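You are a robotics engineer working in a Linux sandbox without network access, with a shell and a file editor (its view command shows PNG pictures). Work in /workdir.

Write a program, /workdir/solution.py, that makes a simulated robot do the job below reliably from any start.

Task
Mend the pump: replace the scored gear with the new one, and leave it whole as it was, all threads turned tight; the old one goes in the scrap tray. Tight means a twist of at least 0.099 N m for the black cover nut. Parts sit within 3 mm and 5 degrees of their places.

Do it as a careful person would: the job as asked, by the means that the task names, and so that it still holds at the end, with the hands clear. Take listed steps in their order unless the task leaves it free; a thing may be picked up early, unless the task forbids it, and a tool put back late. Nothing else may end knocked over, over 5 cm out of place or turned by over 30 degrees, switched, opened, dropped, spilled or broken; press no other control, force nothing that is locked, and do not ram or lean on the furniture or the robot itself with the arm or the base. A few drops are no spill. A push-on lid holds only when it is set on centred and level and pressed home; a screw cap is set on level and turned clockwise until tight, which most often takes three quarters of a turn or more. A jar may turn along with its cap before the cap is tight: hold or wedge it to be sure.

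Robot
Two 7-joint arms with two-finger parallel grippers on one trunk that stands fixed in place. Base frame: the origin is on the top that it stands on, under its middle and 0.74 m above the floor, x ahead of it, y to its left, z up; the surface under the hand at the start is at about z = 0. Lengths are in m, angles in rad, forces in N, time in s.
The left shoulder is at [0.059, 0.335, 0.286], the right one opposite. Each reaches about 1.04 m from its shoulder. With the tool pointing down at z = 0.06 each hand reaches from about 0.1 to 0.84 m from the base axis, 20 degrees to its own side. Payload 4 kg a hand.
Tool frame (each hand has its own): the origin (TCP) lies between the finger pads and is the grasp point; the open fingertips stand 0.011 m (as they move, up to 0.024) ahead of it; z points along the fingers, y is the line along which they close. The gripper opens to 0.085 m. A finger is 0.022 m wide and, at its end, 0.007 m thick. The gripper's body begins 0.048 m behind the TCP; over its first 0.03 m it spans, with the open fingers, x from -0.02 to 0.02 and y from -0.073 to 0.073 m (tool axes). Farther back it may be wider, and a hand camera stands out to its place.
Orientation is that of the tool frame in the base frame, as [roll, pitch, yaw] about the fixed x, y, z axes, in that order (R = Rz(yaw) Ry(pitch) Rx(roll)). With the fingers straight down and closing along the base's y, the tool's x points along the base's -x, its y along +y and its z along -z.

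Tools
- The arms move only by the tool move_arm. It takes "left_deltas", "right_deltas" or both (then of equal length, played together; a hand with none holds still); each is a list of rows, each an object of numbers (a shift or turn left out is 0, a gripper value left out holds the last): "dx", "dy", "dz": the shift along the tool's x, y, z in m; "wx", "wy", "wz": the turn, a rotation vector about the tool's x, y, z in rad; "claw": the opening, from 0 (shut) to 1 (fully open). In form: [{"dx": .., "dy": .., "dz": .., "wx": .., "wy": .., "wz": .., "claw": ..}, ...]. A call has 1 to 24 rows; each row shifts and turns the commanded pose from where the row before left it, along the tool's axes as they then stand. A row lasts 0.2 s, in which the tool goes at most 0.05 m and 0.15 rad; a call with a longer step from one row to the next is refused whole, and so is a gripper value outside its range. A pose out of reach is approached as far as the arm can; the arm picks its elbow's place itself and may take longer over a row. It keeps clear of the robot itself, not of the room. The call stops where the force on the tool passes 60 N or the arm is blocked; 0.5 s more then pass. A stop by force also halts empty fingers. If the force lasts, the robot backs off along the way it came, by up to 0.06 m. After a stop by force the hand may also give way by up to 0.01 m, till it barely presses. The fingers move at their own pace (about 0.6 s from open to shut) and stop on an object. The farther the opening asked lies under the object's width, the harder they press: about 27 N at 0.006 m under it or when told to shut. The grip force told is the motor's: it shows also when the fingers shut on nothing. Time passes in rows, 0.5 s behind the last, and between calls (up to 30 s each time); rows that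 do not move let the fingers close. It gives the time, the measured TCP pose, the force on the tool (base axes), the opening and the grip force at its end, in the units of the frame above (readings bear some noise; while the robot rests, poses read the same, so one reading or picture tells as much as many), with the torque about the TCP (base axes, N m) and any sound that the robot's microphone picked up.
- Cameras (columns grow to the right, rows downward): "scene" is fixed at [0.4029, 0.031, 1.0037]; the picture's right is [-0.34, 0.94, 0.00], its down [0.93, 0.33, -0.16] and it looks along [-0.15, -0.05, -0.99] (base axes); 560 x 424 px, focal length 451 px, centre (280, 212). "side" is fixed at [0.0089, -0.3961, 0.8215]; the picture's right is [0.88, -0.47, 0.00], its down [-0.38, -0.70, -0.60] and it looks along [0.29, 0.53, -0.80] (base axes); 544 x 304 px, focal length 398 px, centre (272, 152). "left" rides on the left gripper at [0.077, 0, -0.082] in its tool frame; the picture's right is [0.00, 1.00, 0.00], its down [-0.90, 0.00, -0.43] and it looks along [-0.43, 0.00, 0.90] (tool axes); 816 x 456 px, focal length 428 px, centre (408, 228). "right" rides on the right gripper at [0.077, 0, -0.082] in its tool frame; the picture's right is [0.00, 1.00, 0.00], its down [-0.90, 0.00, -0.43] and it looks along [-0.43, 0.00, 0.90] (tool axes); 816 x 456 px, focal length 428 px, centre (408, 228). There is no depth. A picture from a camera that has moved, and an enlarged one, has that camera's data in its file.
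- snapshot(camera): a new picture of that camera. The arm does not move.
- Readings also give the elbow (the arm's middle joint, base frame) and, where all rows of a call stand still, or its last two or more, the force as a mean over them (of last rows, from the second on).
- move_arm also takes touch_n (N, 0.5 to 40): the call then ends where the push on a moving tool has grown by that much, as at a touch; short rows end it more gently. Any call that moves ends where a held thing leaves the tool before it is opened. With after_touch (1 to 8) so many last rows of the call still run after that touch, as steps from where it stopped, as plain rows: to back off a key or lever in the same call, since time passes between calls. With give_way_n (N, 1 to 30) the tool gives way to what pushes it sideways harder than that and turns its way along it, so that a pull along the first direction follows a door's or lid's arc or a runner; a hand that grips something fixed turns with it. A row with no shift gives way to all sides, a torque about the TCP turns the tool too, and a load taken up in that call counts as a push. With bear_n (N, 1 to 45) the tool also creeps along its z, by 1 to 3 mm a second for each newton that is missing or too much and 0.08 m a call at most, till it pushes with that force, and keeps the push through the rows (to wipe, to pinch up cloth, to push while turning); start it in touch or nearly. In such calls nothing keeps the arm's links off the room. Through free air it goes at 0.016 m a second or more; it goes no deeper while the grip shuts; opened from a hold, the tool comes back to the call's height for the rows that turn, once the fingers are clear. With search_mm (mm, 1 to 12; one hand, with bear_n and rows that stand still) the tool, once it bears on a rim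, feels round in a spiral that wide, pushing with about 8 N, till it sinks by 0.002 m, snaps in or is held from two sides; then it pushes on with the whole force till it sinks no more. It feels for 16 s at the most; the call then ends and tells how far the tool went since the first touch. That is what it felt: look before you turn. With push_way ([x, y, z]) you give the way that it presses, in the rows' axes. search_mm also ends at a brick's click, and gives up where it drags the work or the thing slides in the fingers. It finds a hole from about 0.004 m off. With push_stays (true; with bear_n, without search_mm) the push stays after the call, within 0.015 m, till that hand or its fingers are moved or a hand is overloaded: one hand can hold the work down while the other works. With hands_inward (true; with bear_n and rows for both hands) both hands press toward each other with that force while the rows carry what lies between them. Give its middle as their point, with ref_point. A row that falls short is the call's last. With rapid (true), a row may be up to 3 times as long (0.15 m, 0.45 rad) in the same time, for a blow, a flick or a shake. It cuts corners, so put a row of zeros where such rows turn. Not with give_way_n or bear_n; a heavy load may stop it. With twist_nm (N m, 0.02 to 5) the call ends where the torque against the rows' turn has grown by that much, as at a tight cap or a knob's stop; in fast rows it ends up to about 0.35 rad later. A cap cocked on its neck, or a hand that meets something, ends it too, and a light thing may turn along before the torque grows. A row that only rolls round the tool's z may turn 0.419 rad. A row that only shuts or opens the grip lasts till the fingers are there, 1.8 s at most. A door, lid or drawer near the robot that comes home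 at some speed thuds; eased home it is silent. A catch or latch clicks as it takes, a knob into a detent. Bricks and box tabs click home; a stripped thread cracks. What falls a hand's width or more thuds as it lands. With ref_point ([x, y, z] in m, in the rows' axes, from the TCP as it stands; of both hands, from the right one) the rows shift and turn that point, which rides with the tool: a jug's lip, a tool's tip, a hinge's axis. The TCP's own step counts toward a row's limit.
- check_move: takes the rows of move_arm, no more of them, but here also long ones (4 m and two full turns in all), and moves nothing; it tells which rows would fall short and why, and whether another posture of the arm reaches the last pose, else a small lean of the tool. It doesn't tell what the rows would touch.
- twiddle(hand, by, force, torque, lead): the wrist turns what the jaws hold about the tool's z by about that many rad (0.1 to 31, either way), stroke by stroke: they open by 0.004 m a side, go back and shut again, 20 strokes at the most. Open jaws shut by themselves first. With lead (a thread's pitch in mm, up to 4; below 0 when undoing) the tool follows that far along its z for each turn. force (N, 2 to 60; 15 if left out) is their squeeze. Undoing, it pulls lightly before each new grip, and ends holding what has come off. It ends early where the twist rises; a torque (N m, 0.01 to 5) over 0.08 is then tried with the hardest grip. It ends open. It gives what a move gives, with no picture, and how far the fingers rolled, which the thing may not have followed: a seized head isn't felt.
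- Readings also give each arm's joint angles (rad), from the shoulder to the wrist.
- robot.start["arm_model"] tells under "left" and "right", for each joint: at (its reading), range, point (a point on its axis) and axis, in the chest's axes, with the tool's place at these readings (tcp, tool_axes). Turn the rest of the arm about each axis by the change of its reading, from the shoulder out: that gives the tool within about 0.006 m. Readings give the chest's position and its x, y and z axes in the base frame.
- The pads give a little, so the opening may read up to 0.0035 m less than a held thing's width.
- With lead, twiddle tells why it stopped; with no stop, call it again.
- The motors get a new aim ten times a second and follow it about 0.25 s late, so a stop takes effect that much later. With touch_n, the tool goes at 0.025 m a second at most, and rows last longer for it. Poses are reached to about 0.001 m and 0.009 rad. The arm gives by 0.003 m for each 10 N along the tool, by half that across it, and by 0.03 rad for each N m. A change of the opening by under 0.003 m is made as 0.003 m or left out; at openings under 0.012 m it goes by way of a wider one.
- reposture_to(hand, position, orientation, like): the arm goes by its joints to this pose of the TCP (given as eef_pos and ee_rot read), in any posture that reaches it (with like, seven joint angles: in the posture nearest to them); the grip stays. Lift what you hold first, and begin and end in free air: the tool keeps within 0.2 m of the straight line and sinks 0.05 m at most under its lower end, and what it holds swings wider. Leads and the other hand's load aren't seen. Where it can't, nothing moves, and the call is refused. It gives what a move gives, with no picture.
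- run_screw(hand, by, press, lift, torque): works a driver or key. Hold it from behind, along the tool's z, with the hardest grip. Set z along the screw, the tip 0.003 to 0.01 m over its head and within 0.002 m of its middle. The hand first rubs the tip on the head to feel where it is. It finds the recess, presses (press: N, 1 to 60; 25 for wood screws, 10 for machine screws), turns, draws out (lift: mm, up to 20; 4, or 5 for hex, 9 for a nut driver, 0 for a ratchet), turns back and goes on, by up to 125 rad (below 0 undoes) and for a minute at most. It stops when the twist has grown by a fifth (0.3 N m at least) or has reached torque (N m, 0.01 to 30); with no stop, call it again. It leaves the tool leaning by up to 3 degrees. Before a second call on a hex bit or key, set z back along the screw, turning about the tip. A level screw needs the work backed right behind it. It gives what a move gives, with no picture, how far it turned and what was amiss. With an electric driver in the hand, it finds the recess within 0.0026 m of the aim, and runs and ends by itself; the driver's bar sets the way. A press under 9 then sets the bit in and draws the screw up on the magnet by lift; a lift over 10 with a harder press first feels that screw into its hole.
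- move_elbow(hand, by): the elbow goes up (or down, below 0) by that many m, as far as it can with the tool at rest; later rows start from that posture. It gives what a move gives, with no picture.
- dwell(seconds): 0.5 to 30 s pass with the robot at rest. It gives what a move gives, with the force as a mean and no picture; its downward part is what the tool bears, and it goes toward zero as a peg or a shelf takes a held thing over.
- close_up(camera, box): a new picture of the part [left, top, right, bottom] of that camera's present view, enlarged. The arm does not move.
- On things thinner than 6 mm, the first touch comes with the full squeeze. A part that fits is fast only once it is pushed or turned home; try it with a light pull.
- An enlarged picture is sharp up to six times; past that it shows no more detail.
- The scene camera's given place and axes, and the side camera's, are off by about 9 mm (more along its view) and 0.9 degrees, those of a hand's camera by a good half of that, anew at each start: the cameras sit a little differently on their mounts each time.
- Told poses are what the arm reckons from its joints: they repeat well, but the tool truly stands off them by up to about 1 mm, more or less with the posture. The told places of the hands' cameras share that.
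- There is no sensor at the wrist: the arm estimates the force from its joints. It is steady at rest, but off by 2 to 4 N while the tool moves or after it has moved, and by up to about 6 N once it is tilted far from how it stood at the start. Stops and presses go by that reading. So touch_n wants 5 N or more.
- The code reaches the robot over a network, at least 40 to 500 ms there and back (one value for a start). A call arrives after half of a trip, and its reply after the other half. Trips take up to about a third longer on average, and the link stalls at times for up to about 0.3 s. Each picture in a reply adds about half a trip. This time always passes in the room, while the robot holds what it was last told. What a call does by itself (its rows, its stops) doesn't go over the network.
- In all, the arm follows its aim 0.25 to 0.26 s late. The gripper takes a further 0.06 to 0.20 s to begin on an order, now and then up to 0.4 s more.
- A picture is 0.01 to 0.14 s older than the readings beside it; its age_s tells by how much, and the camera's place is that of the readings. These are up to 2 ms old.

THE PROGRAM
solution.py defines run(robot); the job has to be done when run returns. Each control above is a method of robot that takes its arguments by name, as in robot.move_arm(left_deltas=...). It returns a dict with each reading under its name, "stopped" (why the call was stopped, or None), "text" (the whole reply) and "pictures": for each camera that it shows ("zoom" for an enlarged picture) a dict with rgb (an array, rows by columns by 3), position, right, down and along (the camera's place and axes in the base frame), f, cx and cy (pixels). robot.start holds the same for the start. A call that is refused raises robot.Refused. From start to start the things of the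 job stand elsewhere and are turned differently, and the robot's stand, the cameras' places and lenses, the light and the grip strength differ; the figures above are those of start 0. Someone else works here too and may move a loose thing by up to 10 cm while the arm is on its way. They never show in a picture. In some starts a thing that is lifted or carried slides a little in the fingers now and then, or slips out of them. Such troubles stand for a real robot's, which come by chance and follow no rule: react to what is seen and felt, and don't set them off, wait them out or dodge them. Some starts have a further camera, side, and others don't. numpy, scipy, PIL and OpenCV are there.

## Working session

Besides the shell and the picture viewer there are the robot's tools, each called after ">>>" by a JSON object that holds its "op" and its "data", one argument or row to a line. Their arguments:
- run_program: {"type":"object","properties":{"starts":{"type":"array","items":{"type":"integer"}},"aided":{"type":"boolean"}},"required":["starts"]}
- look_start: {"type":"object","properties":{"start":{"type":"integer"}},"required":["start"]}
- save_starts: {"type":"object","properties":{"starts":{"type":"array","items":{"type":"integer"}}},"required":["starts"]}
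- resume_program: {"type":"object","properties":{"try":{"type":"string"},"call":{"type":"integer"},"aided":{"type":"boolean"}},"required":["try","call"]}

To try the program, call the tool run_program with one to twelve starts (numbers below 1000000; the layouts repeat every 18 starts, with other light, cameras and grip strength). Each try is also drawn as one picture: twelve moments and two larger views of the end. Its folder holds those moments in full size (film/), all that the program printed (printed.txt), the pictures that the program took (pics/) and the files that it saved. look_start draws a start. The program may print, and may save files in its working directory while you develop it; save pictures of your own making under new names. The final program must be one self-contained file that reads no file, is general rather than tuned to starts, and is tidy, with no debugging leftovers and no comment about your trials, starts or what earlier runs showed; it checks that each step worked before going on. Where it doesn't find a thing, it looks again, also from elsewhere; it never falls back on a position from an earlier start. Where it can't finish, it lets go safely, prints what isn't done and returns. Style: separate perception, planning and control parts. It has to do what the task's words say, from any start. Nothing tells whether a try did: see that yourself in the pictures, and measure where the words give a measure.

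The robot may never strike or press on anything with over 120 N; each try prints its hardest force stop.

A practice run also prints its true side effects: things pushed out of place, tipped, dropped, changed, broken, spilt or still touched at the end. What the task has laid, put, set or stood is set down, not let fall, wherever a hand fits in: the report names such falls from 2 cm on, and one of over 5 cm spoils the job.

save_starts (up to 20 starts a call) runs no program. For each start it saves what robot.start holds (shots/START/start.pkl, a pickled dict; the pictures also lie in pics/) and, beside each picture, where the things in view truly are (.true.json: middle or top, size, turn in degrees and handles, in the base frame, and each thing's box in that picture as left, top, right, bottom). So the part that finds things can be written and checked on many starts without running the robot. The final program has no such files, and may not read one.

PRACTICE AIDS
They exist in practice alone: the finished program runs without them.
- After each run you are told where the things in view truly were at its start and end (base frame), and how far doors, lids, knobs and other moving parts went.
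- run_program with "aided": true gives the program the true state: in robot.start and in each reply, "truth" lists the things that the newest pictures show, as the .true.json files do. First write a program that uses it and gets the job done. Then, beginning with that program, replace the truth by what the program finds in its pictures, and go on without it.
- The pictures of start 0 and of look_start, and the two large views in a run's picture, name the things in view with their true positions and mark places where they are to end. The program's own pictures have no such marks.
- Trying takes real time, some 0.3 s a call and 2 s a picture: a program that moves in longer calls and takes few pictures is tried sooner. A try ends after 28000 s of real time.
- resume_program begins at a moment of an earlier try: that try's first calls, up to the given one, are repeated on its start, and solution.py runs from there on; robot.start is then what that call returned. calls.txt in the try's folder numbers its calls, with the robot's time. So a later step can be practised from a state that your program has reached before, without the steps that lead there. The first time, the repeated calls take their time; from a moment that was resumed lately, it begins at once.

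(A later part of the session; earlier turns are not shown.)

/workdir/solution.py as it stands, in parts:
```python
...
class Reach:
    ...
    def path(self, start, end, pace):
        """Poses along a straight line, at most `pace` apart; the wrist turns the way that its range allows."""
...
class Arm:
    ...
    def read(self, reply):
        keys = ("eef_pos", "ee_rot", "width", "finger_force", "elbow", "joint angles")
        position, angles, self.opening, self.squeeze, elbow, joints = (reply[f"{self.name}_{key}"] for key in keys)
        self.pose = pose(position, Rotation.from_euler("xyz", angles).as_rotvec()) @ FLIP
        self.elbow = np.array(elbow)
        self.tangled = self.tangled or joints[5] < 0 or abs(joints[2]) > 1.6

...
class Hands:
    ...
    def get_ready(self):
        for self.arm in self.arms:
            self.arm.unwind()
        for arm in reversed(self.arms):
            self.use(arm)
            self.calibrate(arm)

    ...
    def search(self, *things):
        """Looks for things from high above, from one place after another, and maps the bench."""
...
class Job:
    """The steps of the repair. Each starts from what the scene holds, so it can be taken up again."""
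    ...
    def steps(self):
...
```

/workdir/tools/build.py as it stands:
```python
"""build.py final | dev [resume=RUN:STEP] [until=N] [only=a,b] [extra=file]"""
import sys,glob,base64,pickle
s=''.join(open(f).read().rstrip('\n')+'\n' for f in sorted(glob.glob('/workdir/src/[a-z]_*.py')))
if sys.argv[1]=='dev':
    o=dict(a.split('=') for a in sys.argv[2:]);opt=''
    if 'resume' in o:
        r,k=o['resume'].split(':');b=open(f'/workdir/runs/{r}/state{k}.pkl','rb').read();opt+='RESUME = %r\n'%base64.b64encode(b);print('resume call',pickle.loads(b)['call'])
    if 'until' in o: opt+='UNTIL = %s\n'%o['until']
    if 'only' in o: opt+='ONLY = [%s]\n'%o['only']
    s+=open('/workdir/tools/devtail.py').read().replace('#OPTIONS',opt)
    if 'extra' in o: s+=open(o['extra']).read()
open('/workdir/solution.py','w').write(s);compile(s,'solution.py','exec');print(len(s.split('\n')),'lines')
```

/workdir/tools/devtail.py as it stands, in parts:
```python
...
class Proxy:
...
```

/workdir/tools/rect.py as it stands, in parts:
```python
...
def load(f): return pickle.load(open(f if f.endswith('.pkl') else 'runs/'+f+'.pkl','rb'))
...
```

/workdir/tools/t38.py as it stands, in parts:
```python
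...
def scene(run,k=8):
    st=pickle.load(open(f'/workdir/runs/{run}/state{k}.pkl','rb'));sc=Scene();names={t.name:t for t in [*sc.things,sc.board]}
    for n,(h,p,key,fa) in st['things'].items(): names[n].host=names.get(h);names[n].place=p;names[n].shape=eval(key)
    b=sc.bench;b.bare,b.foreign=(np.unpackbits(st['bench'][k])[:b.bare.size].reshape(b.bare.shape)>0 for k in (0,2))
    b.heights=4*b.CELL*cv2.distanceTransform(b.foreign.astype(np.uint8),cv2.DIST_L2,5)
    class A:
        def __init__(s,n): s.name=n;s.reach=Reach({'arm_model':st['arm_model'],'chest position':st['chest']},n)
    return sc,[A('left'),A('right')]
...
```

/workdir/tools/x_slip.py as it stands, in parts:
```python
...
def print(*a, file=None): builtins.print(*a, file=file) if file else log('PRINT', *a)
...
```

```bash
cd /workdir && cat src/b_edges.py
```

```text
# ======================================================================================
# Perception: edge models and fitting them to pictures
# ======================================================================================

def work_area(height, cell):
    """The places of a grid over the bench: rows along y, columns along x."""
    x, y = np.meshgrid(np.arange(0.04, 0.66, cell), np.arange(-0.52, 0.52, cell))
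    return np.dstack([x, y, np.full_like(x, height)])


def ring(x, y, radius, corners=36, turn=0.0):
    angles = turn + np.arange(corners) * 2 * math.pi / corners
    return np.stack([x + radius * np.cos(angles), y + radius * np.sin(angles)], 1)


def hull(*outlines):
    points = np.concatenate(outlines)
    return points[cv2.convexHull(points.astype(np.float32), returnPoints=False).ravel()]


class Shape:
    """The edges of a part, and a height map that tells which of them an eye can see.

    It is built from upright blocks and holes whose outlines run anticlockwise, in mm. The edges are
    sampled every `spacing` mm. `face` is the height of its most telling outline, and it looks the
    same after a turn by `period`. On a flat floor it can rest at any of `tilts`. It may be known to be
    `black`. A shape that is not `maskable` belongs to the gripper itself.
    """

    def __init__(self, radius, spacing, face=0.0, period=2 * math.pi, tilts=(0.0,), black=False, maskable=True):
        self.radius, self.spacing, self.face, self.period = radius, spacing, face, period
        self.tilts, self.black, self.maskable, self.bottom = tilts, black, maskable, 0.0
        self.cell, self.step = spacing / 8, 1.25 * spacing * MM
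        self.heights = np.full((int(2 * radius / self.cell),) * 2, -np.inf, np.float32)
        self.samples = np.zeros((0, 13))

    def block(self, outline, foot, top, edges=("top", "sides")):
        inside = self._mask(outline)
        self.heights[inside] = np.maximum(self.heights[inside], top)
        self.bottom = min(self.bottom, foot)
        self._outline(outline, foot, top, edges)

    def hole(self, outline, foot, top, edges=("top",)):
        inside = self._mask(outline)
        self.heights[inside] = np.minimum(self.heights[inside], foot)
        self._outline(outline[::-1], foot, top, edges)

    def _mask(self, outline):
        mask = np.zeros(self.heights.shape, np.uint8)
        cells = (outline + self.radius) / self.cell - 0.5
        cv2.fillPoly(mask, [np.round(cells * 16).astype(np.int32)], 1, shift=4)
        return mask > 0

    def _outline(self, outline, foot, top, edges):
        """Adds samples as rows of: point, tangent, normals of the two faces, smooth or not."""
        corners = np.pad(outline, ((0, 0), (0, 1)))
        sides = np.roll(corners, -1, 0) - corners
        spans = np.linalg.norm(sides, axis=1)
        tangents = unit(sides)
        normals = np.cross(tangents, Z)
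        count = max(12, round(spans.sum() / self.spacing))
        along = (np.arange(count) + 0.37) * spans.sum() / count
        side = np.searchsorted(np.cumsum(spans), along)
        rim = corners[side] + tangents[side] * (along - (np.cumsum(spans) - spans)[side])[:, None]
        if "top" in edges:
            self._add(rim + top * Z, tangents[side], normals[side], Z, False)
        if "foot" in edges:
            self._add(rim + foot * Z, tangents[side], normals[side], -Z, False)
        if "sides" in edges:
            before = np.roll(normals, 1, 0)
            smooth = (before * normals).sum(1) > math.cos(35 * DEG)
            count = max(1, round((top - foot) / self.spacing))
            for height in foot + (np.arange(count) + 0.5) * (top - foot) / count:
                self._add(corners + height * Z, Z, before, normals, smooth)

    def _add(self, points, tangents, first, second, smooth):
        columns = np.broadcast_arrays(points, tangents, first, second)
        flags = np.broadcast_to(smooth, len(points))[:, None]
        self.samples = np.vstack([self.samples, np.hstack([*columns, flags])])

    def drop(self, unwanted):
        """Leaves out the samples for which unwanted(x, y, z) holds."""
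        self.samples = self.samples[~unwanted(*self.samples[:, :3].T)]

    def visible(self, eye):
        """Which samples are edges in sight of an eye at this place (m, in the shape's frame)."""
        rows = self.samples
        rays = unit(eye / MM - rows[:, :3])
        first, second = (rows[:, 6:9] * rays).sum(1) > 0, (rows[:, 9:12] * rays).sum(1) > 0
        index = np.flatnonzero(np.where(rows[:, 12] > 0, first != second, first | second))
        starts = rows[index, :3] + 2.5 * self.cell * unit(rows[index, 6:9] + rows[index, 9:12])
        steps = self.cell * np.cumsum(np.linspace(1, 10, 60))
        return index[~self.contains(starts[:, None] + steps[:, None] * rays[index, None]).any(1)]

    def contains(self, points):
        """Which points (mm, in the shape's frame) lie inside it."""
        cells = np.clip(((points[..., :2] + self.radius) / self.cell).astype(int), 0, len(self.heights) - 1)
        return (self.bottom < points[..., 2]) & (points[..., 2] < self.heights[cells[..., 1], cells[..., 0]])

    def lowest(self, T):
        """The height of the shape's lowest point when it is at this pose."""
        return carry(T, self.samples[:, :3] * MM)[:, 2].min()

    def middle(self):
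        return self.samples[:, :3].mean(0) * MM

    def box(self, margin=0.0):
        """The corners (m) of a box round the shape."""
        low, high = self.samples[:, :3].min(0) * MM - margin, self.samples[:, :3].max(0) * MM + margin
        return np.array(list(itertools.product(*zip(low, high))))

    def edges(self, eye):
        """The points (m) and tangents of the edges in sight."""
        rows = self.samples[self.visible(eye)]
        return rows[:, :3] * MM, rows[:, 3:6]


class View:
    """One picture, with the camera's pose in the base frame and the gains that take out its colour cast."""

    def __init__(self, picture, camera, gains=1.0):
        self.rgb = np.asarray(picture["rgb"], np.float32) * np.float32(gains)
        self.f = picture["f"]
        self.centre = np.array([picture["cx"], picture["cy"]]) - 0.5
        self.camera = camera
        self.clear = np.zeros(self.rgb.shape[:2], np.uint8)
        self.clear[3:-3, 3:-3] = 1
        self._blurred, self._directions = {}, {}

    def pixels(self, points):
        """Where points given in the camera's frame show."""
        return self.centre + self.f * points[..., :2] / np.maximum(points[..., 2:], 1e-3)

    def project(self, points):
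        return self.pixels(carry(inverse(self.camera), points))

    def hide(self, points):
        """Marks the part of the picture that a convex body (camera's frame) covers."""
        fill(self.clear, self.pixels(points), 0)

    def shows_in(self, bodies, places):
        """Which of these places show within the outline of a convex body."""
        mask = np.zeros_like(self.clear)
        for points in bodies:
            fill(mask, self.project(points), 1)
        return lookup(mask, self.project(places), cv2.INTER_NEAREST) > 0

    def is_clear(self, pixels):
        return lookup(self.clear, pixels, cv2.INTER_NEAREST) > 0

    def blurred(self, sigma):
        level = max(0, round(2 * math.log2(sigma / 0.7)))
        if level not in self._blurred:
            self._blurred[level] = cv2.GaussianBlur(self.rgb, (0, 0), 0.7 * 2 ** (level / 2))
        return self._blurred[level]

    def directions(self, sigma):
        level = max(0, round(math.log2(sigma)))
        if level not in self._directions:
            self._directions[level] = edge_directions(self.blurred(1.0), 2.0 ** level)
        return self._directions[level]

    def plan(self, height, cell):
        """The work area as it would look from straight above if it all lay at this height.

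        Gives the image, which of its cells are in sight, and their places.
        """
        places = work_area(height, cell)
        pixels = self.project(places)
        blur = 0.4 * cell * self.f / (self.camera[2, 3] - height)
        return lookup(self.blurred(blur), pixels), self.is_clear(pixels), places

    def lines(self, T, points, tangents):
        """Pixels and unit normals of edges of a shape that stands at T in the camera's frame."""
        here = self.pixels(carry(T, points))
        along = unit(self.pixels(carry(T, points + 1e-4 * tangents)) - here)
        return here, along[:, ::-1] * (1, -1)

    def nearest_edges(self, pixels, normals, reach):
        """How far along its normal each pixel lies from a clear edge, and how clear that is (0 to 1)."""
        step = max(0.6, reach / 9)
        offsets = np.arange(-11, 12) * step
        across = pixels[:, None] + offsets[:, None] * normals[:, None]
        along = normals[:, None, ::-1] * (1, -1) * max(step, 1.5)
        image = self.blurred(0.8 * step)
        profile = sum(lookup(image, across + k * along) for k in (-1, 0, 1)) / 3
        slope = np.linalg.norm(profile[:, 2:] - profile[:, :-2], axis=2)
        contrast = slope / (profile[:, 1:-1].mean(2) + 25)
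        left, middle, right = slope[:, :-2], slope[:, 1:-1], slope[:, 2:]
        strength = np.where((middle > left) & (middle >= right), contrast[:, 1:-1], 0)
        strength = strength ** 2 / (strength ** 2 + 0.1 ** 2)
        best = np.argmax(strength * np.exp(-(offsets[2:-2] / reach) ** 2), axis=1)
        rows = np.arange(len(pixels))
        left, middle, right = left[rows, best], middle[rows, best], right[rows, best]
        fraction = 0.5 * (right - left) / np.maximum(2 * middle - left - right, 1e-6)
        return offsets[2:-2][best] + np.clip(fraction, -1, 1) * step, strength[rows, best]


def edge_tensor(image):
    """The squared gradient times the cosine and the sine of twice its angle, and by itself."""
    image = np.log(image + 15)
    gx, gy = (cv2.Sobel(image, -1, *order, scale=1 / 8) for order in ((1, 0), (0, 1)))
    xx, yy, xy = (cv2.transform(a * b, np.ones((1, 3))) for a, b in ((gx, gx), (gy, gy), (gx, gy)))
    return np.dstack([xx - yy, 2 * xy, xx + yy])


def edge_directions(image, sigma):
    """Cosine and sine of twice the gradient's angle, fading to 0 where there is no edge."""
    tensor = cv2.GaussianBlur(edge_tensor(image), (0, 0), 1.0)
    return cv2.GaussianBlur(tensor[..., :2] / (tensor[..., 2:] + 0.03 ** 2), (0, 0), sigma)


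def fill(image, pixels, value):
    """Paints the hull of some pixel positions."""
    return cv2.fillConvexPoly(image, cv2.convexHull(np.round(pixels).astype(np.int32)), value)


def doubled(normals):
    return np.stack([2 * normals[:, 0] ** 2 - 1, 2 * normals[:, 0] * normals[:, 1]], 1)


def lookup(image, pixels, how=cv2.INTER_LINEAR):
    """The image's values at any array of pixel positions; 0 outside it."""
    flat = pixels.reshape(-1, 2).astype(np.float32)
    padded = np.zeros((len(flat) // 1024 + 1, 1024, 2), np.float32)
    padded.reshape(-1, 2)[:len(flat)] = flat
    values = cv2.remap(image, padded, None, how).reshape(-1, *image.shape[2:])
    return values[:len(flat)].reshape(*pixels.shape[:-1], *image.shape[2:])


def sighted(shape, view, T):
    """The edges of a shape at T (camera's frame) that the picture should show."""
    points, tangents = shape.edges(inverse(T)[:3, 3])
    pixels = view.pixels(carry(T, points))
    inside = np.all((pixels > 3) & (pixels < np.array(view.clear.shape[::-1]) - 4), axis=1)
    keep = view.is_clear(pixels) if shape.maskable else inside
    return points[keep], tangents[keep]


def adjust(sightings, spread, reaches):
    """Finds the parameters that lay edge models on the edges in pictures.

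    Each sighting is (shape, view, place); place(x) gives the shape's pose in the camera's frame.
    `spread` is how far each parameter may well lie from 0, `reaches` how far (m) to look for an
    edge in each round. Returns the parameters, and the share of each model's edges that were found.
    """
    spread = np.asarray(spread, float)
    x = np.zeros(len(spread))
    for reach in reaches:
        matches = []
        for shape, view, place in sightings:
            T = place(x)
            points, tangents = sighted(shape, view, T)
            if len(points) < 12:
                matches.append(None)
                continue
            pixels, normals = view.lines(T, points, tangents)
            scale = max(2.0, reach * view.f / carry(T, points)[:, 2].mean())
            offsets, strength = view.nearest_edges(pixels, normals, scale)
            matches.append((points, pixels + offsets[:, None] * normals, normals, strength, scale / 3))
        found = [(view, place, match) for (_, view, place), match in zip(sightings, matches) if match]
        if not found:
            return x, [0.0] * len(sightings)

        def misses(x):
            return np.concatenate([((view.pixels(carry(place(x), m[0])) - m[1]) * m[2]).sum(1) / m[4]
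                                   for view, place, m in found])

        strength = np.concatenate([m[3] for *_, m in found])
        miss = misses(x)
        slopes = np.stack([(misses(x + 1e-3 * row) - miss) / 1e-3 for row in np.diag(spread)], 1)
        update = np.zeros(len(x))
        for _ in range(5):
            weights = 0.25 * strength / (1 + (miss + slopes @ update) ** 2) ** 2
            normal = slopes.T @ (slopes * weights[:, None]) + np.eye(len(x))
            update = -np.linalg.solve(normal, slopes.T @ (weights * miss) + x / spread)
        x = x + update * spread
    hits = iter(np.split((np.abs(misses(x)) < 1.5) & (strength > 0.3), np.cumsum([len(m[0]) for *_, m in found])))
    return x, [float(next(hits).mean()) if match else 0.0 for match in matches]


def even_support(shape, view, T):
    """The share of a shape's edges that are found, with its lower, middle and upper third counting alike."""
    seen = inverse(view.camera) @ T
    points, tangents = sighted(shape, view, seen)
    if len(points) < 12:
        return 0.0
    scale = max(2.0, 0.2 * shape.step * view.f / seen[2, 3])
    offsets, strength = view.nearest_edges(*view.lines(seen, points, tangents), scale)
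    thirds = (2.99 * points[:, 2] / shape.box()[:, 2].max()).astype(int)
    weights = 1 / np.maximum(np.bincount(thirds), 60)
    return float(np.average((np.abs(offsets) < scale / 2) & (strength > 0.3), weights=weights[thirds]))


def agreement(shape, view, T, shifts, tolerance):
    """For a shape at T, moved by each shift (camera's frame): how well the picture's edges follow it."""
    points, tangents = shape.edges(inverse(T)[:3, 3])
    if len(points) < 12:
        return np.zeros(len(shifts))
    pick = np.linspace(0, len(points) - 1, min(160, len(points))).astype(int)
    _, normals = view.lines(T, points[pick], tangents[pick])
    pixels = view.pixels((carry(T, points[pick]) + shifts[:, None]).astype(np.float32))
    votes = (lookup(view.directions(tolerance * view.f / T[2, 3]), pixels) * doubled(normals)).sum(2)
    if not shape.maskable:
        return votes.mean(1)
    clear = view.is_clear(pixels)
    return (votes * clear).sum(1) / np.maximum(clear.sum(1), 0.4 * len(pick))


def grid(spans, steps):
    """All combinations of evenly spaced values within plus or minus each span."""
    axes = [np.linspace(-span, span, 2 * math.ceil(span / step - 1e-6) + 1)
            for span, step in np.broadcast(spans, steps)]
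    return np.stack(np.meshgrid(*axes, indexing="ij"), -1).reshape(-1, len(axes))


def change(x):
    """A pose from a shift and three turns: about z first, then about y, then about x."""
    return pose(x[:3], x[3] * X) @ pose(turn=x[4] * Y) @ pose(turn=x[5] * Z)


def locate(shape, view, frame, spans, spread, within, tries=3):
    """Finds a shape that is expected at frame @ within; gives its pose and the share of edges found.

    It is searched within `spans` (three shifts and three turns of the frame). What has no span may
    still be off by `spread`.
    """
    spans = np.asarray(spans, float)
    step = shape.step
    seen = inverse(view.camera) @ frame
    shifts = grid(spans[:3], step)
    starts = []
    for turn in grid(spans[3:], step / (0.6 * shape.radius * MM)):
        T = seen @ change([0, 0, 0, *turn]) @ within
        scores = agreement(shape, view, T, shifts @ seen[:3, :3].T, step / 2)
        starts.append((scores.max(), np.r_[shifts[scores.argmax()], turn]))
    spread = np.where(spans > 0, np.maximum(spans, spread), spread)
    found = []
    for start in [np.zeros(6)] + [start for _, start in sorted(starts, key=lambda item: -item[0])[:tries]]:
        x, (support,) = adjust([(shape, view, lambda x: seen @ change(start + x) @ within)], spread,
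                               step * np.array([1.2, 0.8, 0.5, 0.3, 0.2]))
        found.append((frame @ change(start + x) @ within, support))
    return max(found, key=lambda item: item[1])


def peaks(score, places, gap, count):
    """The cells of the highest scores, at least `gap` (m) from one another."""
    score = score.copy()
    for _ in range(count):
        cell = np.unravel_index(np.argmax(score), score.shape)
        if score[cell] <= 0:
            return
        yield cell
        score[np.abs(places[..., :2] - places[cell][:2]).max(2) < gap] = 0


def scan(shape, view, floor, count):
    """The likeliest poses anywhere in the picture of a shape that stands upright at this height."""
    cell = 0.75 * shape.step
    image, clear, places = view.plan(floor + shape.face * MM, cell)
    field = edge_directions(image, 0.7) * cv2.erode(clear.astype(np.uint8), np.ones((7, 7)))[..., None]
    rim = shape.samples[(np.abs(shape.samples[:, 2] - shape.face) < 0.01) & (shape.samples[:, 5] == 0)]
    half = math.ceil(np.linalg.norm(rim[:, :2], axis=1).max() * MM / cell)
    best, best_yaw = np.zeros(clear.shape, np.float32), np.zeros(clear.shape, np.float32)
    for yaw in np.arange(0, shape.period, min(2 / half, shape.period / 6)):
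        turn = upright((0, 0, 0), yaw)
        columns, rows = (np.round(carry(turn, rim[:, :3])[:, :2] * MM / cell).astype(int) + half).T
        kernel = np.zeros((2 * half + 1, 2 * half + 1, 2), np.float32)
        np.add.at(kernel, (rows, columns), -doubled(carry(turn, rim[:, 3:6])) / len(rim))
        score = sum(cv2.filter2D(field[..., k], -1, kernel[..., k]) for k in (0, 1))
        best_yaw[score > best] = yaw
        best = np.maximum(best, score)
    for peak in peaks(best, places, half * cell, count):
        yield upright((*places[peak][:2], floor), best_yaw[peak])


def patchiness(view, radius):
    """For places on the bench: how much more than what is round it a patch has edges in all directions."""
    image, clear, _ = view.plan(0, radius / 8)
    tensor = edge_tensor(image) * cv2.erode(clear.astype(np.uint8), np.ones((7, 7)))[..., None]
    tensor = cv2.GaussianBlur(tensor / np.sqrt(tensor[..., 2:] + 0.03 ** 2), (0, 0), 5)
    corners = tensor[..., 2] - np.linalg.norm(tensor[..., :2], axis=2)
    return corners - cv2.GaussianBlur(corners, (0, 0), 16)
```

```bash
cd /workdir && ls runs/027_start119/film; ls runs/027_start119/pics | wc -l; ls runs/027_start119/pics | tail -30; tail -5 runs/027_start119/calls.txt | cut -c1-200; wc -l runs/027_start11*/calls.txt
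```

```text
00_0s.png
01_45s.png
02_87s.png
03_127s.png
04_195s.png
05_278s.png
06_350s.png
07_487s.png
08_670s.png
09_832s.png
10_977s.png
11_1116s.png
332
560_zoom.json
560_zoom.png
561_zoom.json
561_zoom.png
563_zoom.json
563_zoom.png
566_left.json
566_left.png
570_left.json
570_left.png
574_left.json
574_left.png
580_left.json
580_left.png
581_zoom.json
581_zoom.png
582_zoom.json
582_zoom.png
584_left.json
584_left.png
585_zoom.json
585_zoom.png
586_zoom.json
586_zoom.png
587_zoom.json
587_zoom.png
588_zoom.json
588_zoom.png
589_zoom.json
589_zoom.png
532 1106.7 s close_up
533 1107.0 s close_up
534 1107.4 s close_up
535 1114.0 s move_arm
536 1115.5 s move_arm
  536 runs/027_start112/calls.txt
  248 runs/027_start113/calls.txt
  542 runs/027_start114/calls.txt
  564 runs/027_start115/calls.txt
  539 runs/027_start116/calls.txt
  252 runs/027_start117/calls.txt
  539 runs/027_start118/calls.txt
  536 runs/027_start119/calls.txt
 3756 total
```

View /workdir/runs/027_start119/film.png

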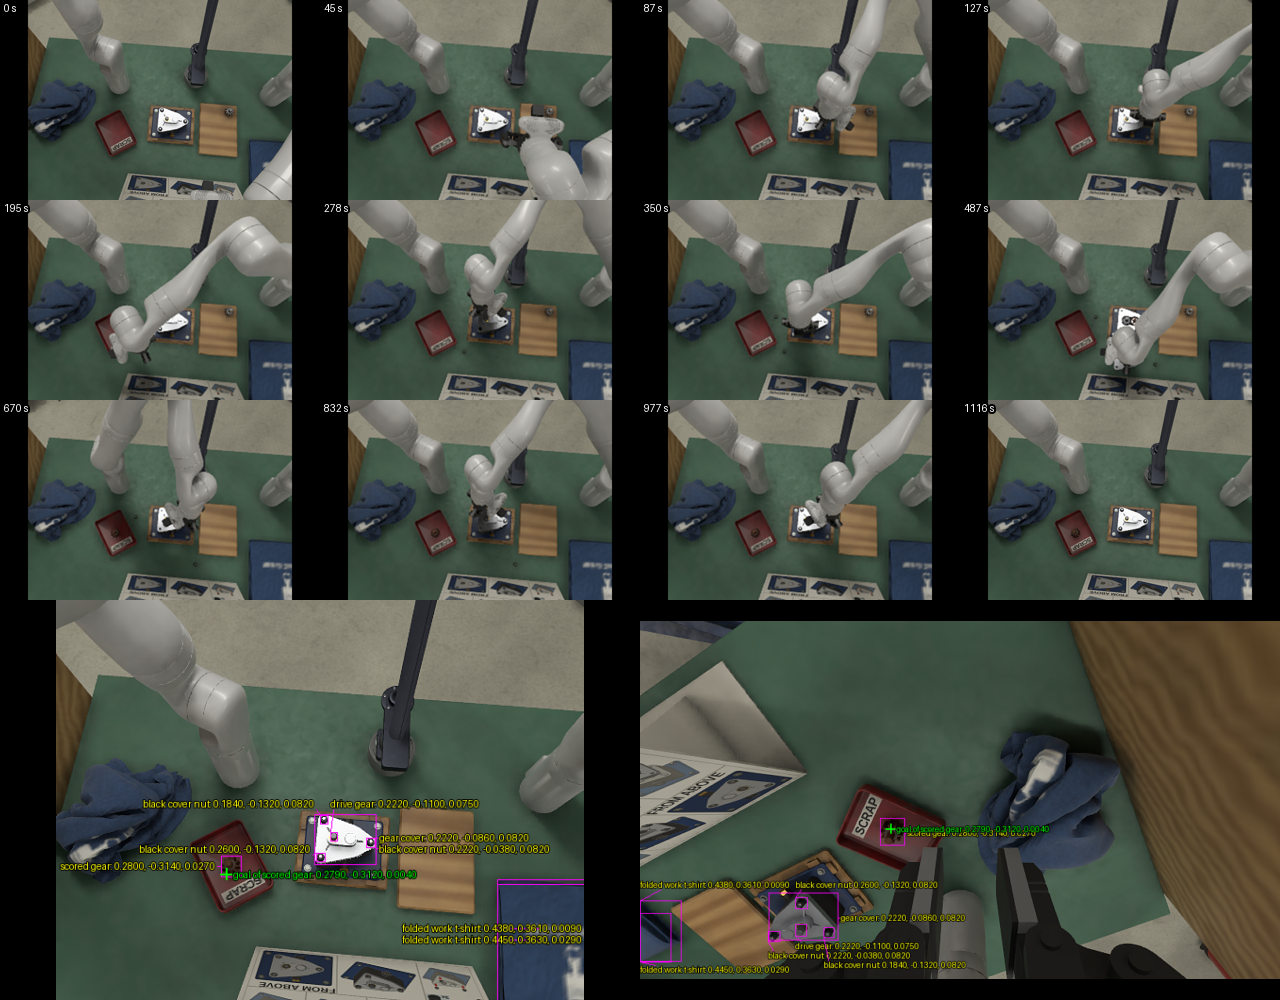

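```bash
cd /workdir && cat tools/devtail.py; grep -n twiddle runs/027_start119/calls.txt; grep -n twiddle runs/027_start118/calls.txt
```

```text
# ---- development tail (never part of the final file) ----
import pickle, base64, time, traceback
LOG = open('log.txt', 'a', buffering=1)
np.set_printoptions(precision=2, suppress=True, linewidth=200)
CALL = [0, 0.0, 0]; FITS = []; JOB = []
def log(*a): print(CALL[0], '%.0fs' % CALL[1], *a, file=LOG)
def fmt(T): return '(%.1f %.1f %.1f) y%.1f t%.1f' % (*(T[:3, 3] * 1e3), yaw_of(T) / DEG, tilt_of(T) / DEG)
TRUTH = []
class Proxy:
    def __init__(self, robot): self.real = robot; self.start = robot.start; self.Refused = robot.Refused
    def __getattr__(self, control):
        def f(**k):
            try: r = getattr(self.real, control)(**k)
            except self.Refused as e:
                log('REFUSED', control, e); raise
            CALL[0] += 1; CALL[1] = r.get('time', CALL[1])
            if control in ('snapshot', 'close_up'): CALL[2] += 1
            if 'truth' in r: TRUTH[:] = r['truth']
            return r
        return f
_call = Arm.call
def call(self, control, **k):
    r = _call(self, control, **k); n = self.name
    rows = k.get(n + '_deltas', ())
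    snd = [l for l in r['text'].split('\n') if l.startswith(('sound', 'fingers rolled', 'note', 'short'))]
    log(' ', n[0], control[:4], len(rows), ' '.join('%s %.3g' % (a[:3], b) for a, b in k.items() if a in ('touch_n', 'torque')), fmt(self.pose), 'err', np.round((self.pose[:3, 3] - self.aim[:3, 3]) * 1e3, 1), np.round(turn_of(self.pose @ inverse(self.aim)) * 1e3).astype(int),
        'w %.1f ff %.0f' % (self.opening * 1e3, self.squeeze), 'F', np.round(r[n + '_wrist_force']).astype(int), 'q', np.round(np.array(r[n + '_joint angles'])[[2, 6]], 1), ('STOP ' + r['stopped'][:95]) if r['stopped'] else '', snd or '')
    return r
Arm.call = call
_view = View.__init__
def view(self, picture, camera, gains=1.0):
    _view(self, picture, camera, gains); self.n = CALL[2]; self.hidden = []
    self.told = np.eye(4); self.told[:3] = np.column_stack([picture[key] for key in ("right", "down", "along", "position")])
View.__init__ = view
_hide = View.hide
def hide(self, points): _hide(self, points); self.hidden.append(cv2.convexHull(np.round(self.pixels(points)).astype(np.int32)))
View.hide = hide
def shapekey(s):
    for k in ('pump_shape(True)', 'pump_shape(False)', 'cover_shape()', 'gear_shape()', 'gear_shape(True)', 'gear_shape(True, PUMP_TOP - POCKET_FLOOR)', 'nut_shape()', 'tray_shape()', 'board_shape()'):
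        if eval(k) is s: return k
def near_truth(T, key):
    word = {'pump': 'pump body', 'cove': 'cover', 'gear': 'gear', 'nut_': 'nut', 'tray': 'tray', 'boar': 'gear board'}[key[:4]]
    c = [t for t in TRUTH if t['name'].endswith(word) and 'centre' in t]
    if not c: return ''
    t = min(c, key=lambda t: length(np.array(t['centre'][:2]) - T[:2, 3]))
    return 'TRUE %s %s %s' % (np.array(t['centre']) * 1e3, t.get('yaw'), t.get('tilt'))
_locate = locate
def locate(shape, view, frame, spans, spread, within, tries=3):
    t = time.process_time(); T, s = _locate(shape, view, frame, spans, spread, within, tries); key = shapekey(shape); E = frame @ within
    if not QUIET[0] and key != 'board_shape()': log('   fit#%d' % view.n, key.replace('_shape', '')[:11], fmt(T), 'sup %.2f' % s, 'n', len(sighted(shape, view, inverse(view.camera) @ T)[0]), 'mv', np.round((T[:3, 3] - E[:3, 3]) * 1e3, 1), '%.1f' % (wrap(yaw_of(T) - yaw_of(E)) / DEG), near_truth(T, key))
    FITS.append(dict(n=view.n, key=key, camera=view.camera, told=view.told, f=view.f, centre=view.centre, hidden=view.hidden, frame=frame, spans=spans, spread=spread, within=within, T=T, s=s, hand=JOB[0].hands.arm.pose, arm=JOB[0].hands.arm.name, load=JOB[0].hands.arm.load and JOB[0].hands.arm.load.name))
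    return T, s
QUIET = [0]; _fit_loose = fit_loose
def fit_loose(shape, view, spot, floors):
    QUIET[0] = 1; T, s = _fit_loose(shape, view, spot, floors); QUIET[0] = 0; key = shapekey(shape)
    log('   loose#%d' % view.n, key.replace('_shape', '')[:11], fmt(T), 'sup %.2f' % s, near_truth(T, key)); return T, s
_fit_askew = fit_askew
def fit_askew(shape, view, *a):
    QUIET[0] = 1; T, s = _fit_askew(shape, view, *a); QUIET[0] = 0; key = shapekey(shape)
    log('   askew#%d' % view.n, key.replace('_shape', '')[:11], fmt(T), 'sup %.2f' % s, near_truth(T, key)); return T, s
_fit_mount = Camera.fit_mount
def fit_mount(self, p):
    ok = _fit_mount(self, p); d = inverse(self.told_mount) @ self.mount; log('MOUNT', ok, d[:3, 3] * 1e3, turn_of(d) * 1e3); return ok
Camera.fit_mount = fit_mount
_grasp = Planner.grasp
def grasp(self, arms, part, *a):
    t = time.process_time(); r = None
    try: r = _grasp(self, arms, part, *a); return r
    finally:
        if part.cramped or not r: log('   GRASP', part.name, fmt(part.pose), 'cramped' * part.cramped, r and (r[0].name, fmt(r[1])), '%.1fs' % (time.process_time() - t), 'board', fmt(self.scene.board.pose))
Planner.grasp = grasp
_ho = height_over
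def height_over(*a):
    h = _ho(*a); log('   height %.2f' % (h * 1e3)); return h
_si = Setback.__init__
def si(self, *a): Exception.__init__(self, *a); log('SETBACK', *a)
Setback.__init__ = si
def things(job): return [*job.scene.things, job.scene.board]
def get_state(job):
    b = job.scene.bench
    return dict(arm=job.hands.arm.name, arms={a.name: dict(aim=a.aim, rest=a.rest, strength=a.strength, mount=a.camera.mount, gains=a.camera.gains, told=a.camera.told_mount, f=a.camera.whole.f, load=a.load and a.load.name) for a in job.hands.arms},
                things={t.name: (t.host and t.host.name, t.place, shapekey(t.shape), t.fallen) for t in things(job)}, former={t.name: (t.likely[0], t.likely[1] and t.likely[1].name) for t in things(job) if t.likely[0] is not None}, bench=(np.packbits(b.bare), None, np.packbits(b.foreign)), call=CALL[0], cramped=[t.name for t in things(job) if t.cramped], tried=job.planner.tried)
def set_state(job, s):
    names = {t.name: t for t in things(job) + job.hands.arms}; job.hands.arm = names[s['arm']]; CALL[0] = s['call']; b = job.scene.bench
    for a in job.hands.arms:
        d = s['arms'][a.name]; a.aim = d['aim']; a.rest = d['rest']; a.camera.mount = d['mount']; a.camera.gains = d.get('gains', 1.0); a.camera.told_mount = d['told']; a.load = names.get(d['load']); a.strength = d.get('strength', 25)
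    for n, (h, p, k, fa) in s['things'].items(): names[n].host = names.get(h); names[n].place = p; names[n].shape = eval(k); names[n].fallen = fa
    for n, (p, h) in s.get('former', {}).items(): names[n].likely = p, names.get(h)
    for n in s.get('cramped', ()): names[n].cramped = True
    b.bare, b.foreign = (np.unpackbits(s['bench'][k])[:b.bare.size].reshape(b.bare.shape) > 0 for k in (0, 2))
    b.heights = 4 * b.CELL * cv2.distanceTransform(b.foreign.astype(np.uint8), cv2.DIST_L2, 5)
RESUME = None; UNTIL = None; ONLY = None
#OPTIONS
_init = Job.__init__
NOW = [0]
_recover = Hands.recover
def recover(self, setback, afresh):
    kind = type(setback).__name__; who = getattr(setback, 'part', None) or getattr(setback, 'thing', None)
    s = get_state(JOB[0]); s.update(step=NOW[0], arm_model=JOB[0].model[0], chest=JOB[0].model[1], setback=(kind, who and who.name))
    if setback: pickle.dump(s, open('stateS%d.pkl' % CALL[0], 'wb'))
    return _recover(self, setback, afresh)
Hands.recover = recover
def init(self, robot):
    self.pending = None
    if RESUME:
        s = pickle.loads(base64.b64decode(RESUME)); real = robot.start
        r = robot
        if 'left_eef_pos' not in real: real = robot.real.dwell(seconds=0.5); s['call'] += 1
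        r.start = dict(real, arm_model=s['arm_model'], pictures={n: dict(rgb=np.zeros((456, 816, 3)), f=d['f'], cx=408., cy=228., right=X, down=Y, along=Z, position=Z) for n, d in s['arms'].items()})
        r.start.setdefault('chest position', s['chest']); _init(self, r); set_state(self, s); self.first = s['step']
        if 'setback' in s: self.pending = eval(s['setback'][0])(([t for t in things(self) if t.name == s['setback'][1]] + ['resumed'])[0])
        self.model = s['arm_model'], s['chest']
    else:
        _init(self, robot); self.first = 0; self.model = robot.start['arm_model'], robot.start['chest position']
    JOB.append(self)
Job.__init__ = init
_steps = Job.steps
def steps(self):
    def wrapped(k, name, f):
        def g():
            log('STEP', k, name); NOW[0] = k
            if self.pending: p, self.pending = self.pending, None; raise p
            s = get_state(self); s.update(step=k, arm_model=self.model[0], chest=self.model[1])
            if not os.path.exists('state%d.pkl' % k): pickle.dump(s, open('state%d.pkl' % k, 'wb'))
            f()
        return g
    return [(name, wrapped(k, name, f)) for k, (name, f) in enumerate(_steps(self)) if self.first <= k < (UNTIL or 99) and (not ONLY or k in ONLY)]
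Job.steps = steps
import os
_attempt = Job.attempt
def attempt(self, step):
    try: return _attempt(self, step)
    except Exception: log('Error', traceback.format_exc()); raise
Job.attempt = attempt
_run = run
def run(robot):
    try: _run(Proxy(robot))
    except Exception: print(traceback.format_exc()[-500:]); log(traceback.format_exc())
    finally: pickle.dump(FITS, open('fits.pkl', 'wb'))
478:478 995.3 s twiddle
482:482 1010.2 s twiddle
496:496 1037.0 s twiddle
500:500 1051.7 s twiddle
514:514 1075.3 s twiddle
518:518 1090.0 s twiddle
473:473 948.2 s twiddle
477:477 962.9 s twiddle
491:491 983.0 s twiddle
495:495 995.4 s twiddle
499:499 1014.1 s twiddle
503:503 1029.3 s twiddle
517:517 1053.2 s twiddle
521:521 1068.2 s twiddle
```

>>> {"op": "save_starts", "data": {
  "starts": [119]
}}

```text
shots/119: start.pkl, pics/000_scene.true.json, pics/000_right.true.json, pics/000_left.true.json, pics/000_side.true.json
```

```bash
cd /workdir && python - <<'E'
import pickle,base64,numpy as np
s=pickle.load(open('shots/119/start.pkl','rb'))
for k in list(s['pictures']):
    if k not in('left','right'): del s['pictures'][k]
    else: s['pictures'][k]['rgb']=None
s.pop('truth',None); s.pop('text',None)
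def plain(o):
    if isinstance(o,dict): return {k:plain(v) for k,v in o.items()}
    if isinstance(o,(list,tuple)): return [plain(v) for v in o]
    if isinstance(o,np.ndarray): return o.tolist()
    if isinstance(o,np.generic): return o.item()
    return o
open('tools/x_recheck.py','w').write('''
START0 = %r
for p in START0['pictures'].values(): p['rgb'] = np.zeros((456, 816, 3))
_init2 = Job.__init__
def init2(self, robot):
    robot.start = START0; _init2(self, robot)
    r = robot.dwell(seconds=0.5)
    for a in self.hands.arms: a.read(r); a.aim = a.pose
Job.__init__ = init2
def prepare(self):
    self.hands.get_ready(); self.hands.search(self.scene.pump)
Job.prepare = prepare
'''%plain(s))
E
python tools/build.py dev only=0,11,12,13 extra=tools/x_recheck.py && python - <<'E'
import sys,os
os.chdir('/tmp'); sys.path.insert(0,'/workdir')
import importlib.util
sp=importlib.util.spec_from_file_location('s','/workdir/solution.py'); m=importlib.util.module_from_spec(sp); sp.loader.exec_module(m)
class R:
    start={}; Refused=RuntimeError
    def dwell(self,**k): return dict(m.START0,text='')
j=m.Job(m.Proxy(R())); print([n for n,_ in j.steps()])
E
```

```text
2156 lines
['looking over the bench', 'tightening the first nut', 'tightening the second nut', 'tightening the third nut']
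```

>>> {"op": "resume_program", "data": {
  "try": "027_start119",
  "call": 536,
  "aided": true
}}

```text
start 119: the program ran to its end; ended at 1241 s after 72 calls; force stops 0; side effects: none; picture: runs/032_start119/film.png
truly, at the start (base frame, m): drive gear middle [0.223, -0.11, 0.075], turned -72.0 degrees; new gear middle [0.153, 0.145, 0.037], turned 159.0 degrees; gear cover middle [0.223, -0.085, 0.082], turned -90.0 degrees; black cover nut middle [0.223, -0.038, 0.082], turned -90.0 degrees; black cover nut middle [0.185, -0.132, 0.082], turned -90.0 degrees; black cover nut middle [0.261, -0.132, 0.082], turned -90.0 degrees; scrap tray top [0.279, -0.312, 0.004], turned -56.0 degrees; gear pump leaflet middle [0.528, -0.034, 0.133], turned -90.0 degrees; crane pump handle middle [0.751, -0.281, 0.374], turned to -0.0 degrees (shut 0.0, open 40.0); crane release valve middle [0.826, -0.206, 0.18], turned to 0.0 degrees (shut 0.0, open 90.0); blue work t-shirt middle [0.194, -0.564, 0.039], its own corners (two of the hem, then the upper outer ends) [[0.075, -0.508, 0.002], [0.15, -0.541, 0.002], [0.175, -0.63, 0.001], [0.126, -0.436, 0.001]], the middle of its top edge [0.313, -0.586, 0.002], 14% lying open; gear pump body middle [0.223, -0.089, 0.051], turned -90.0 degrees; scrap tray middle [0.279, -0.312, 0.015], turned -56.0 degrees; oil pump board middle [0.223, -0.089, 0.011], turned -90.0 degrees; gear board middle [0.226, 0.104, 0.007], turned -90.0 degrees
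truly, at the end (base frame, m): drive gear middle [0.222, -0.11, 0.075], turned -72.0 degrees; gear cover middle [0.222, -0.086, 0.082], turned -90.0 degrees; black cover nut middle [0.223, -0.038, 0.082], turned -161.0 degrees; black cover nut middle [0.184, -0.132, 0.082], turned 176.0 degrees; black cover nut middle [0.26, -0.132, 0.082], turned 20.0 degrees; scored gear middle [0.28, -0.314, 0.027], turned -93.0 degrees; scrap tray top [0.279, -0.312, 0.004], turned -56.0 degrees; folded work t-shirt middle [0.445, 0.363, 0.029], turned -89.0 degrees; crane pump handle middle [0.751, -0.281, 0.374], turned to -0.0 degrees (shut 0.0, open 40.0); folded work t-shirt middle [0.438, 0.361, 0.009], turned -91.0 degrees
truly, parts that move: crane pump handle turns from 0 (shut) to 40 (open) degrees: -0 at the start, -0 to -0 on the way, -0 at the end; crane release valve turns from 0 (shut) to 90 (open) degrees: 0 at the start, 0 to 0 on the way, 0 at the end
The first nut is tight: it stands firm against 0.119 N m.
The second nut is tight: it stands firm against 0.119 N m.
The third nut is tight: it stands firm against 0.119 N m.
The pump is mended.
```

```bash
cd /workdir && grep -n "twid\|STEP\|SETBACK" runs/032_start119/log.txt | cut -c1-230; python tools/build.py final && tail -18 solution.py
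```

```text
1:1 1117s STEP 0 looking over the bench
19:26 1156s STEP 11 tightening the first nut
33:38 1182s   l twid 0 tor 0.119 (222.6 -38.2 104.2) y-11.7 t0.1 err [0.1 0.2 0. ] [  1   2 -22] w 20.4 ff 0 F [ 0 -1  0] q [-0.1 -1. ] STOP the twist at the wrist rose to the torque asked for ['fingers rolled: 0.017']
38:40 1184s STEP 12 tightening the second nut
53:53 1208s   l twid 0 tor 0.119 (184.4 -132.7 103.6) y-34.0 t0.1 err [ 0.3 -0.3 -0.5] [-1  1 -2] w 21.2 ff 0 F [-1  0  0] q [-0.2 -0.8] STOP the twist at the wrist rose to the torque asked for ['fingers rolled: 0.017']
58:55 1210s STEP 13 tightening the third nut
73:68 1234s   l twid 0 tor 0.119 (260.8 -132.4 104.1) y-10.7 t0.1 err [ 0.6  0.1 -0. ] [-2 -2 -6] w 21.2 ff 0 F [-1 -1  1] q [-0.1 -1. ] STOP the twist at the wrist rose to the torque asked for ['fingers rolled: 0.017']
2002 lines
            hands.lay_down()
        hands.arm.travel(hands.arm.rest)


def run(robot):
    job = Job(robot)
    steps = job.steps()
    try:
        while steps:
            job.attempt(steps[0][1])
            steps.pop(0)
        print("The pump is mended.")
    except Exception as why:
        print(f"Stopped: {why}. Not done: {', '.join(name for name, _ in steps)}.")
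    try:
        job.attempt(job.withdraw)
    except Exception as why:
        print(f"The hands are not clear: {why}.")
```

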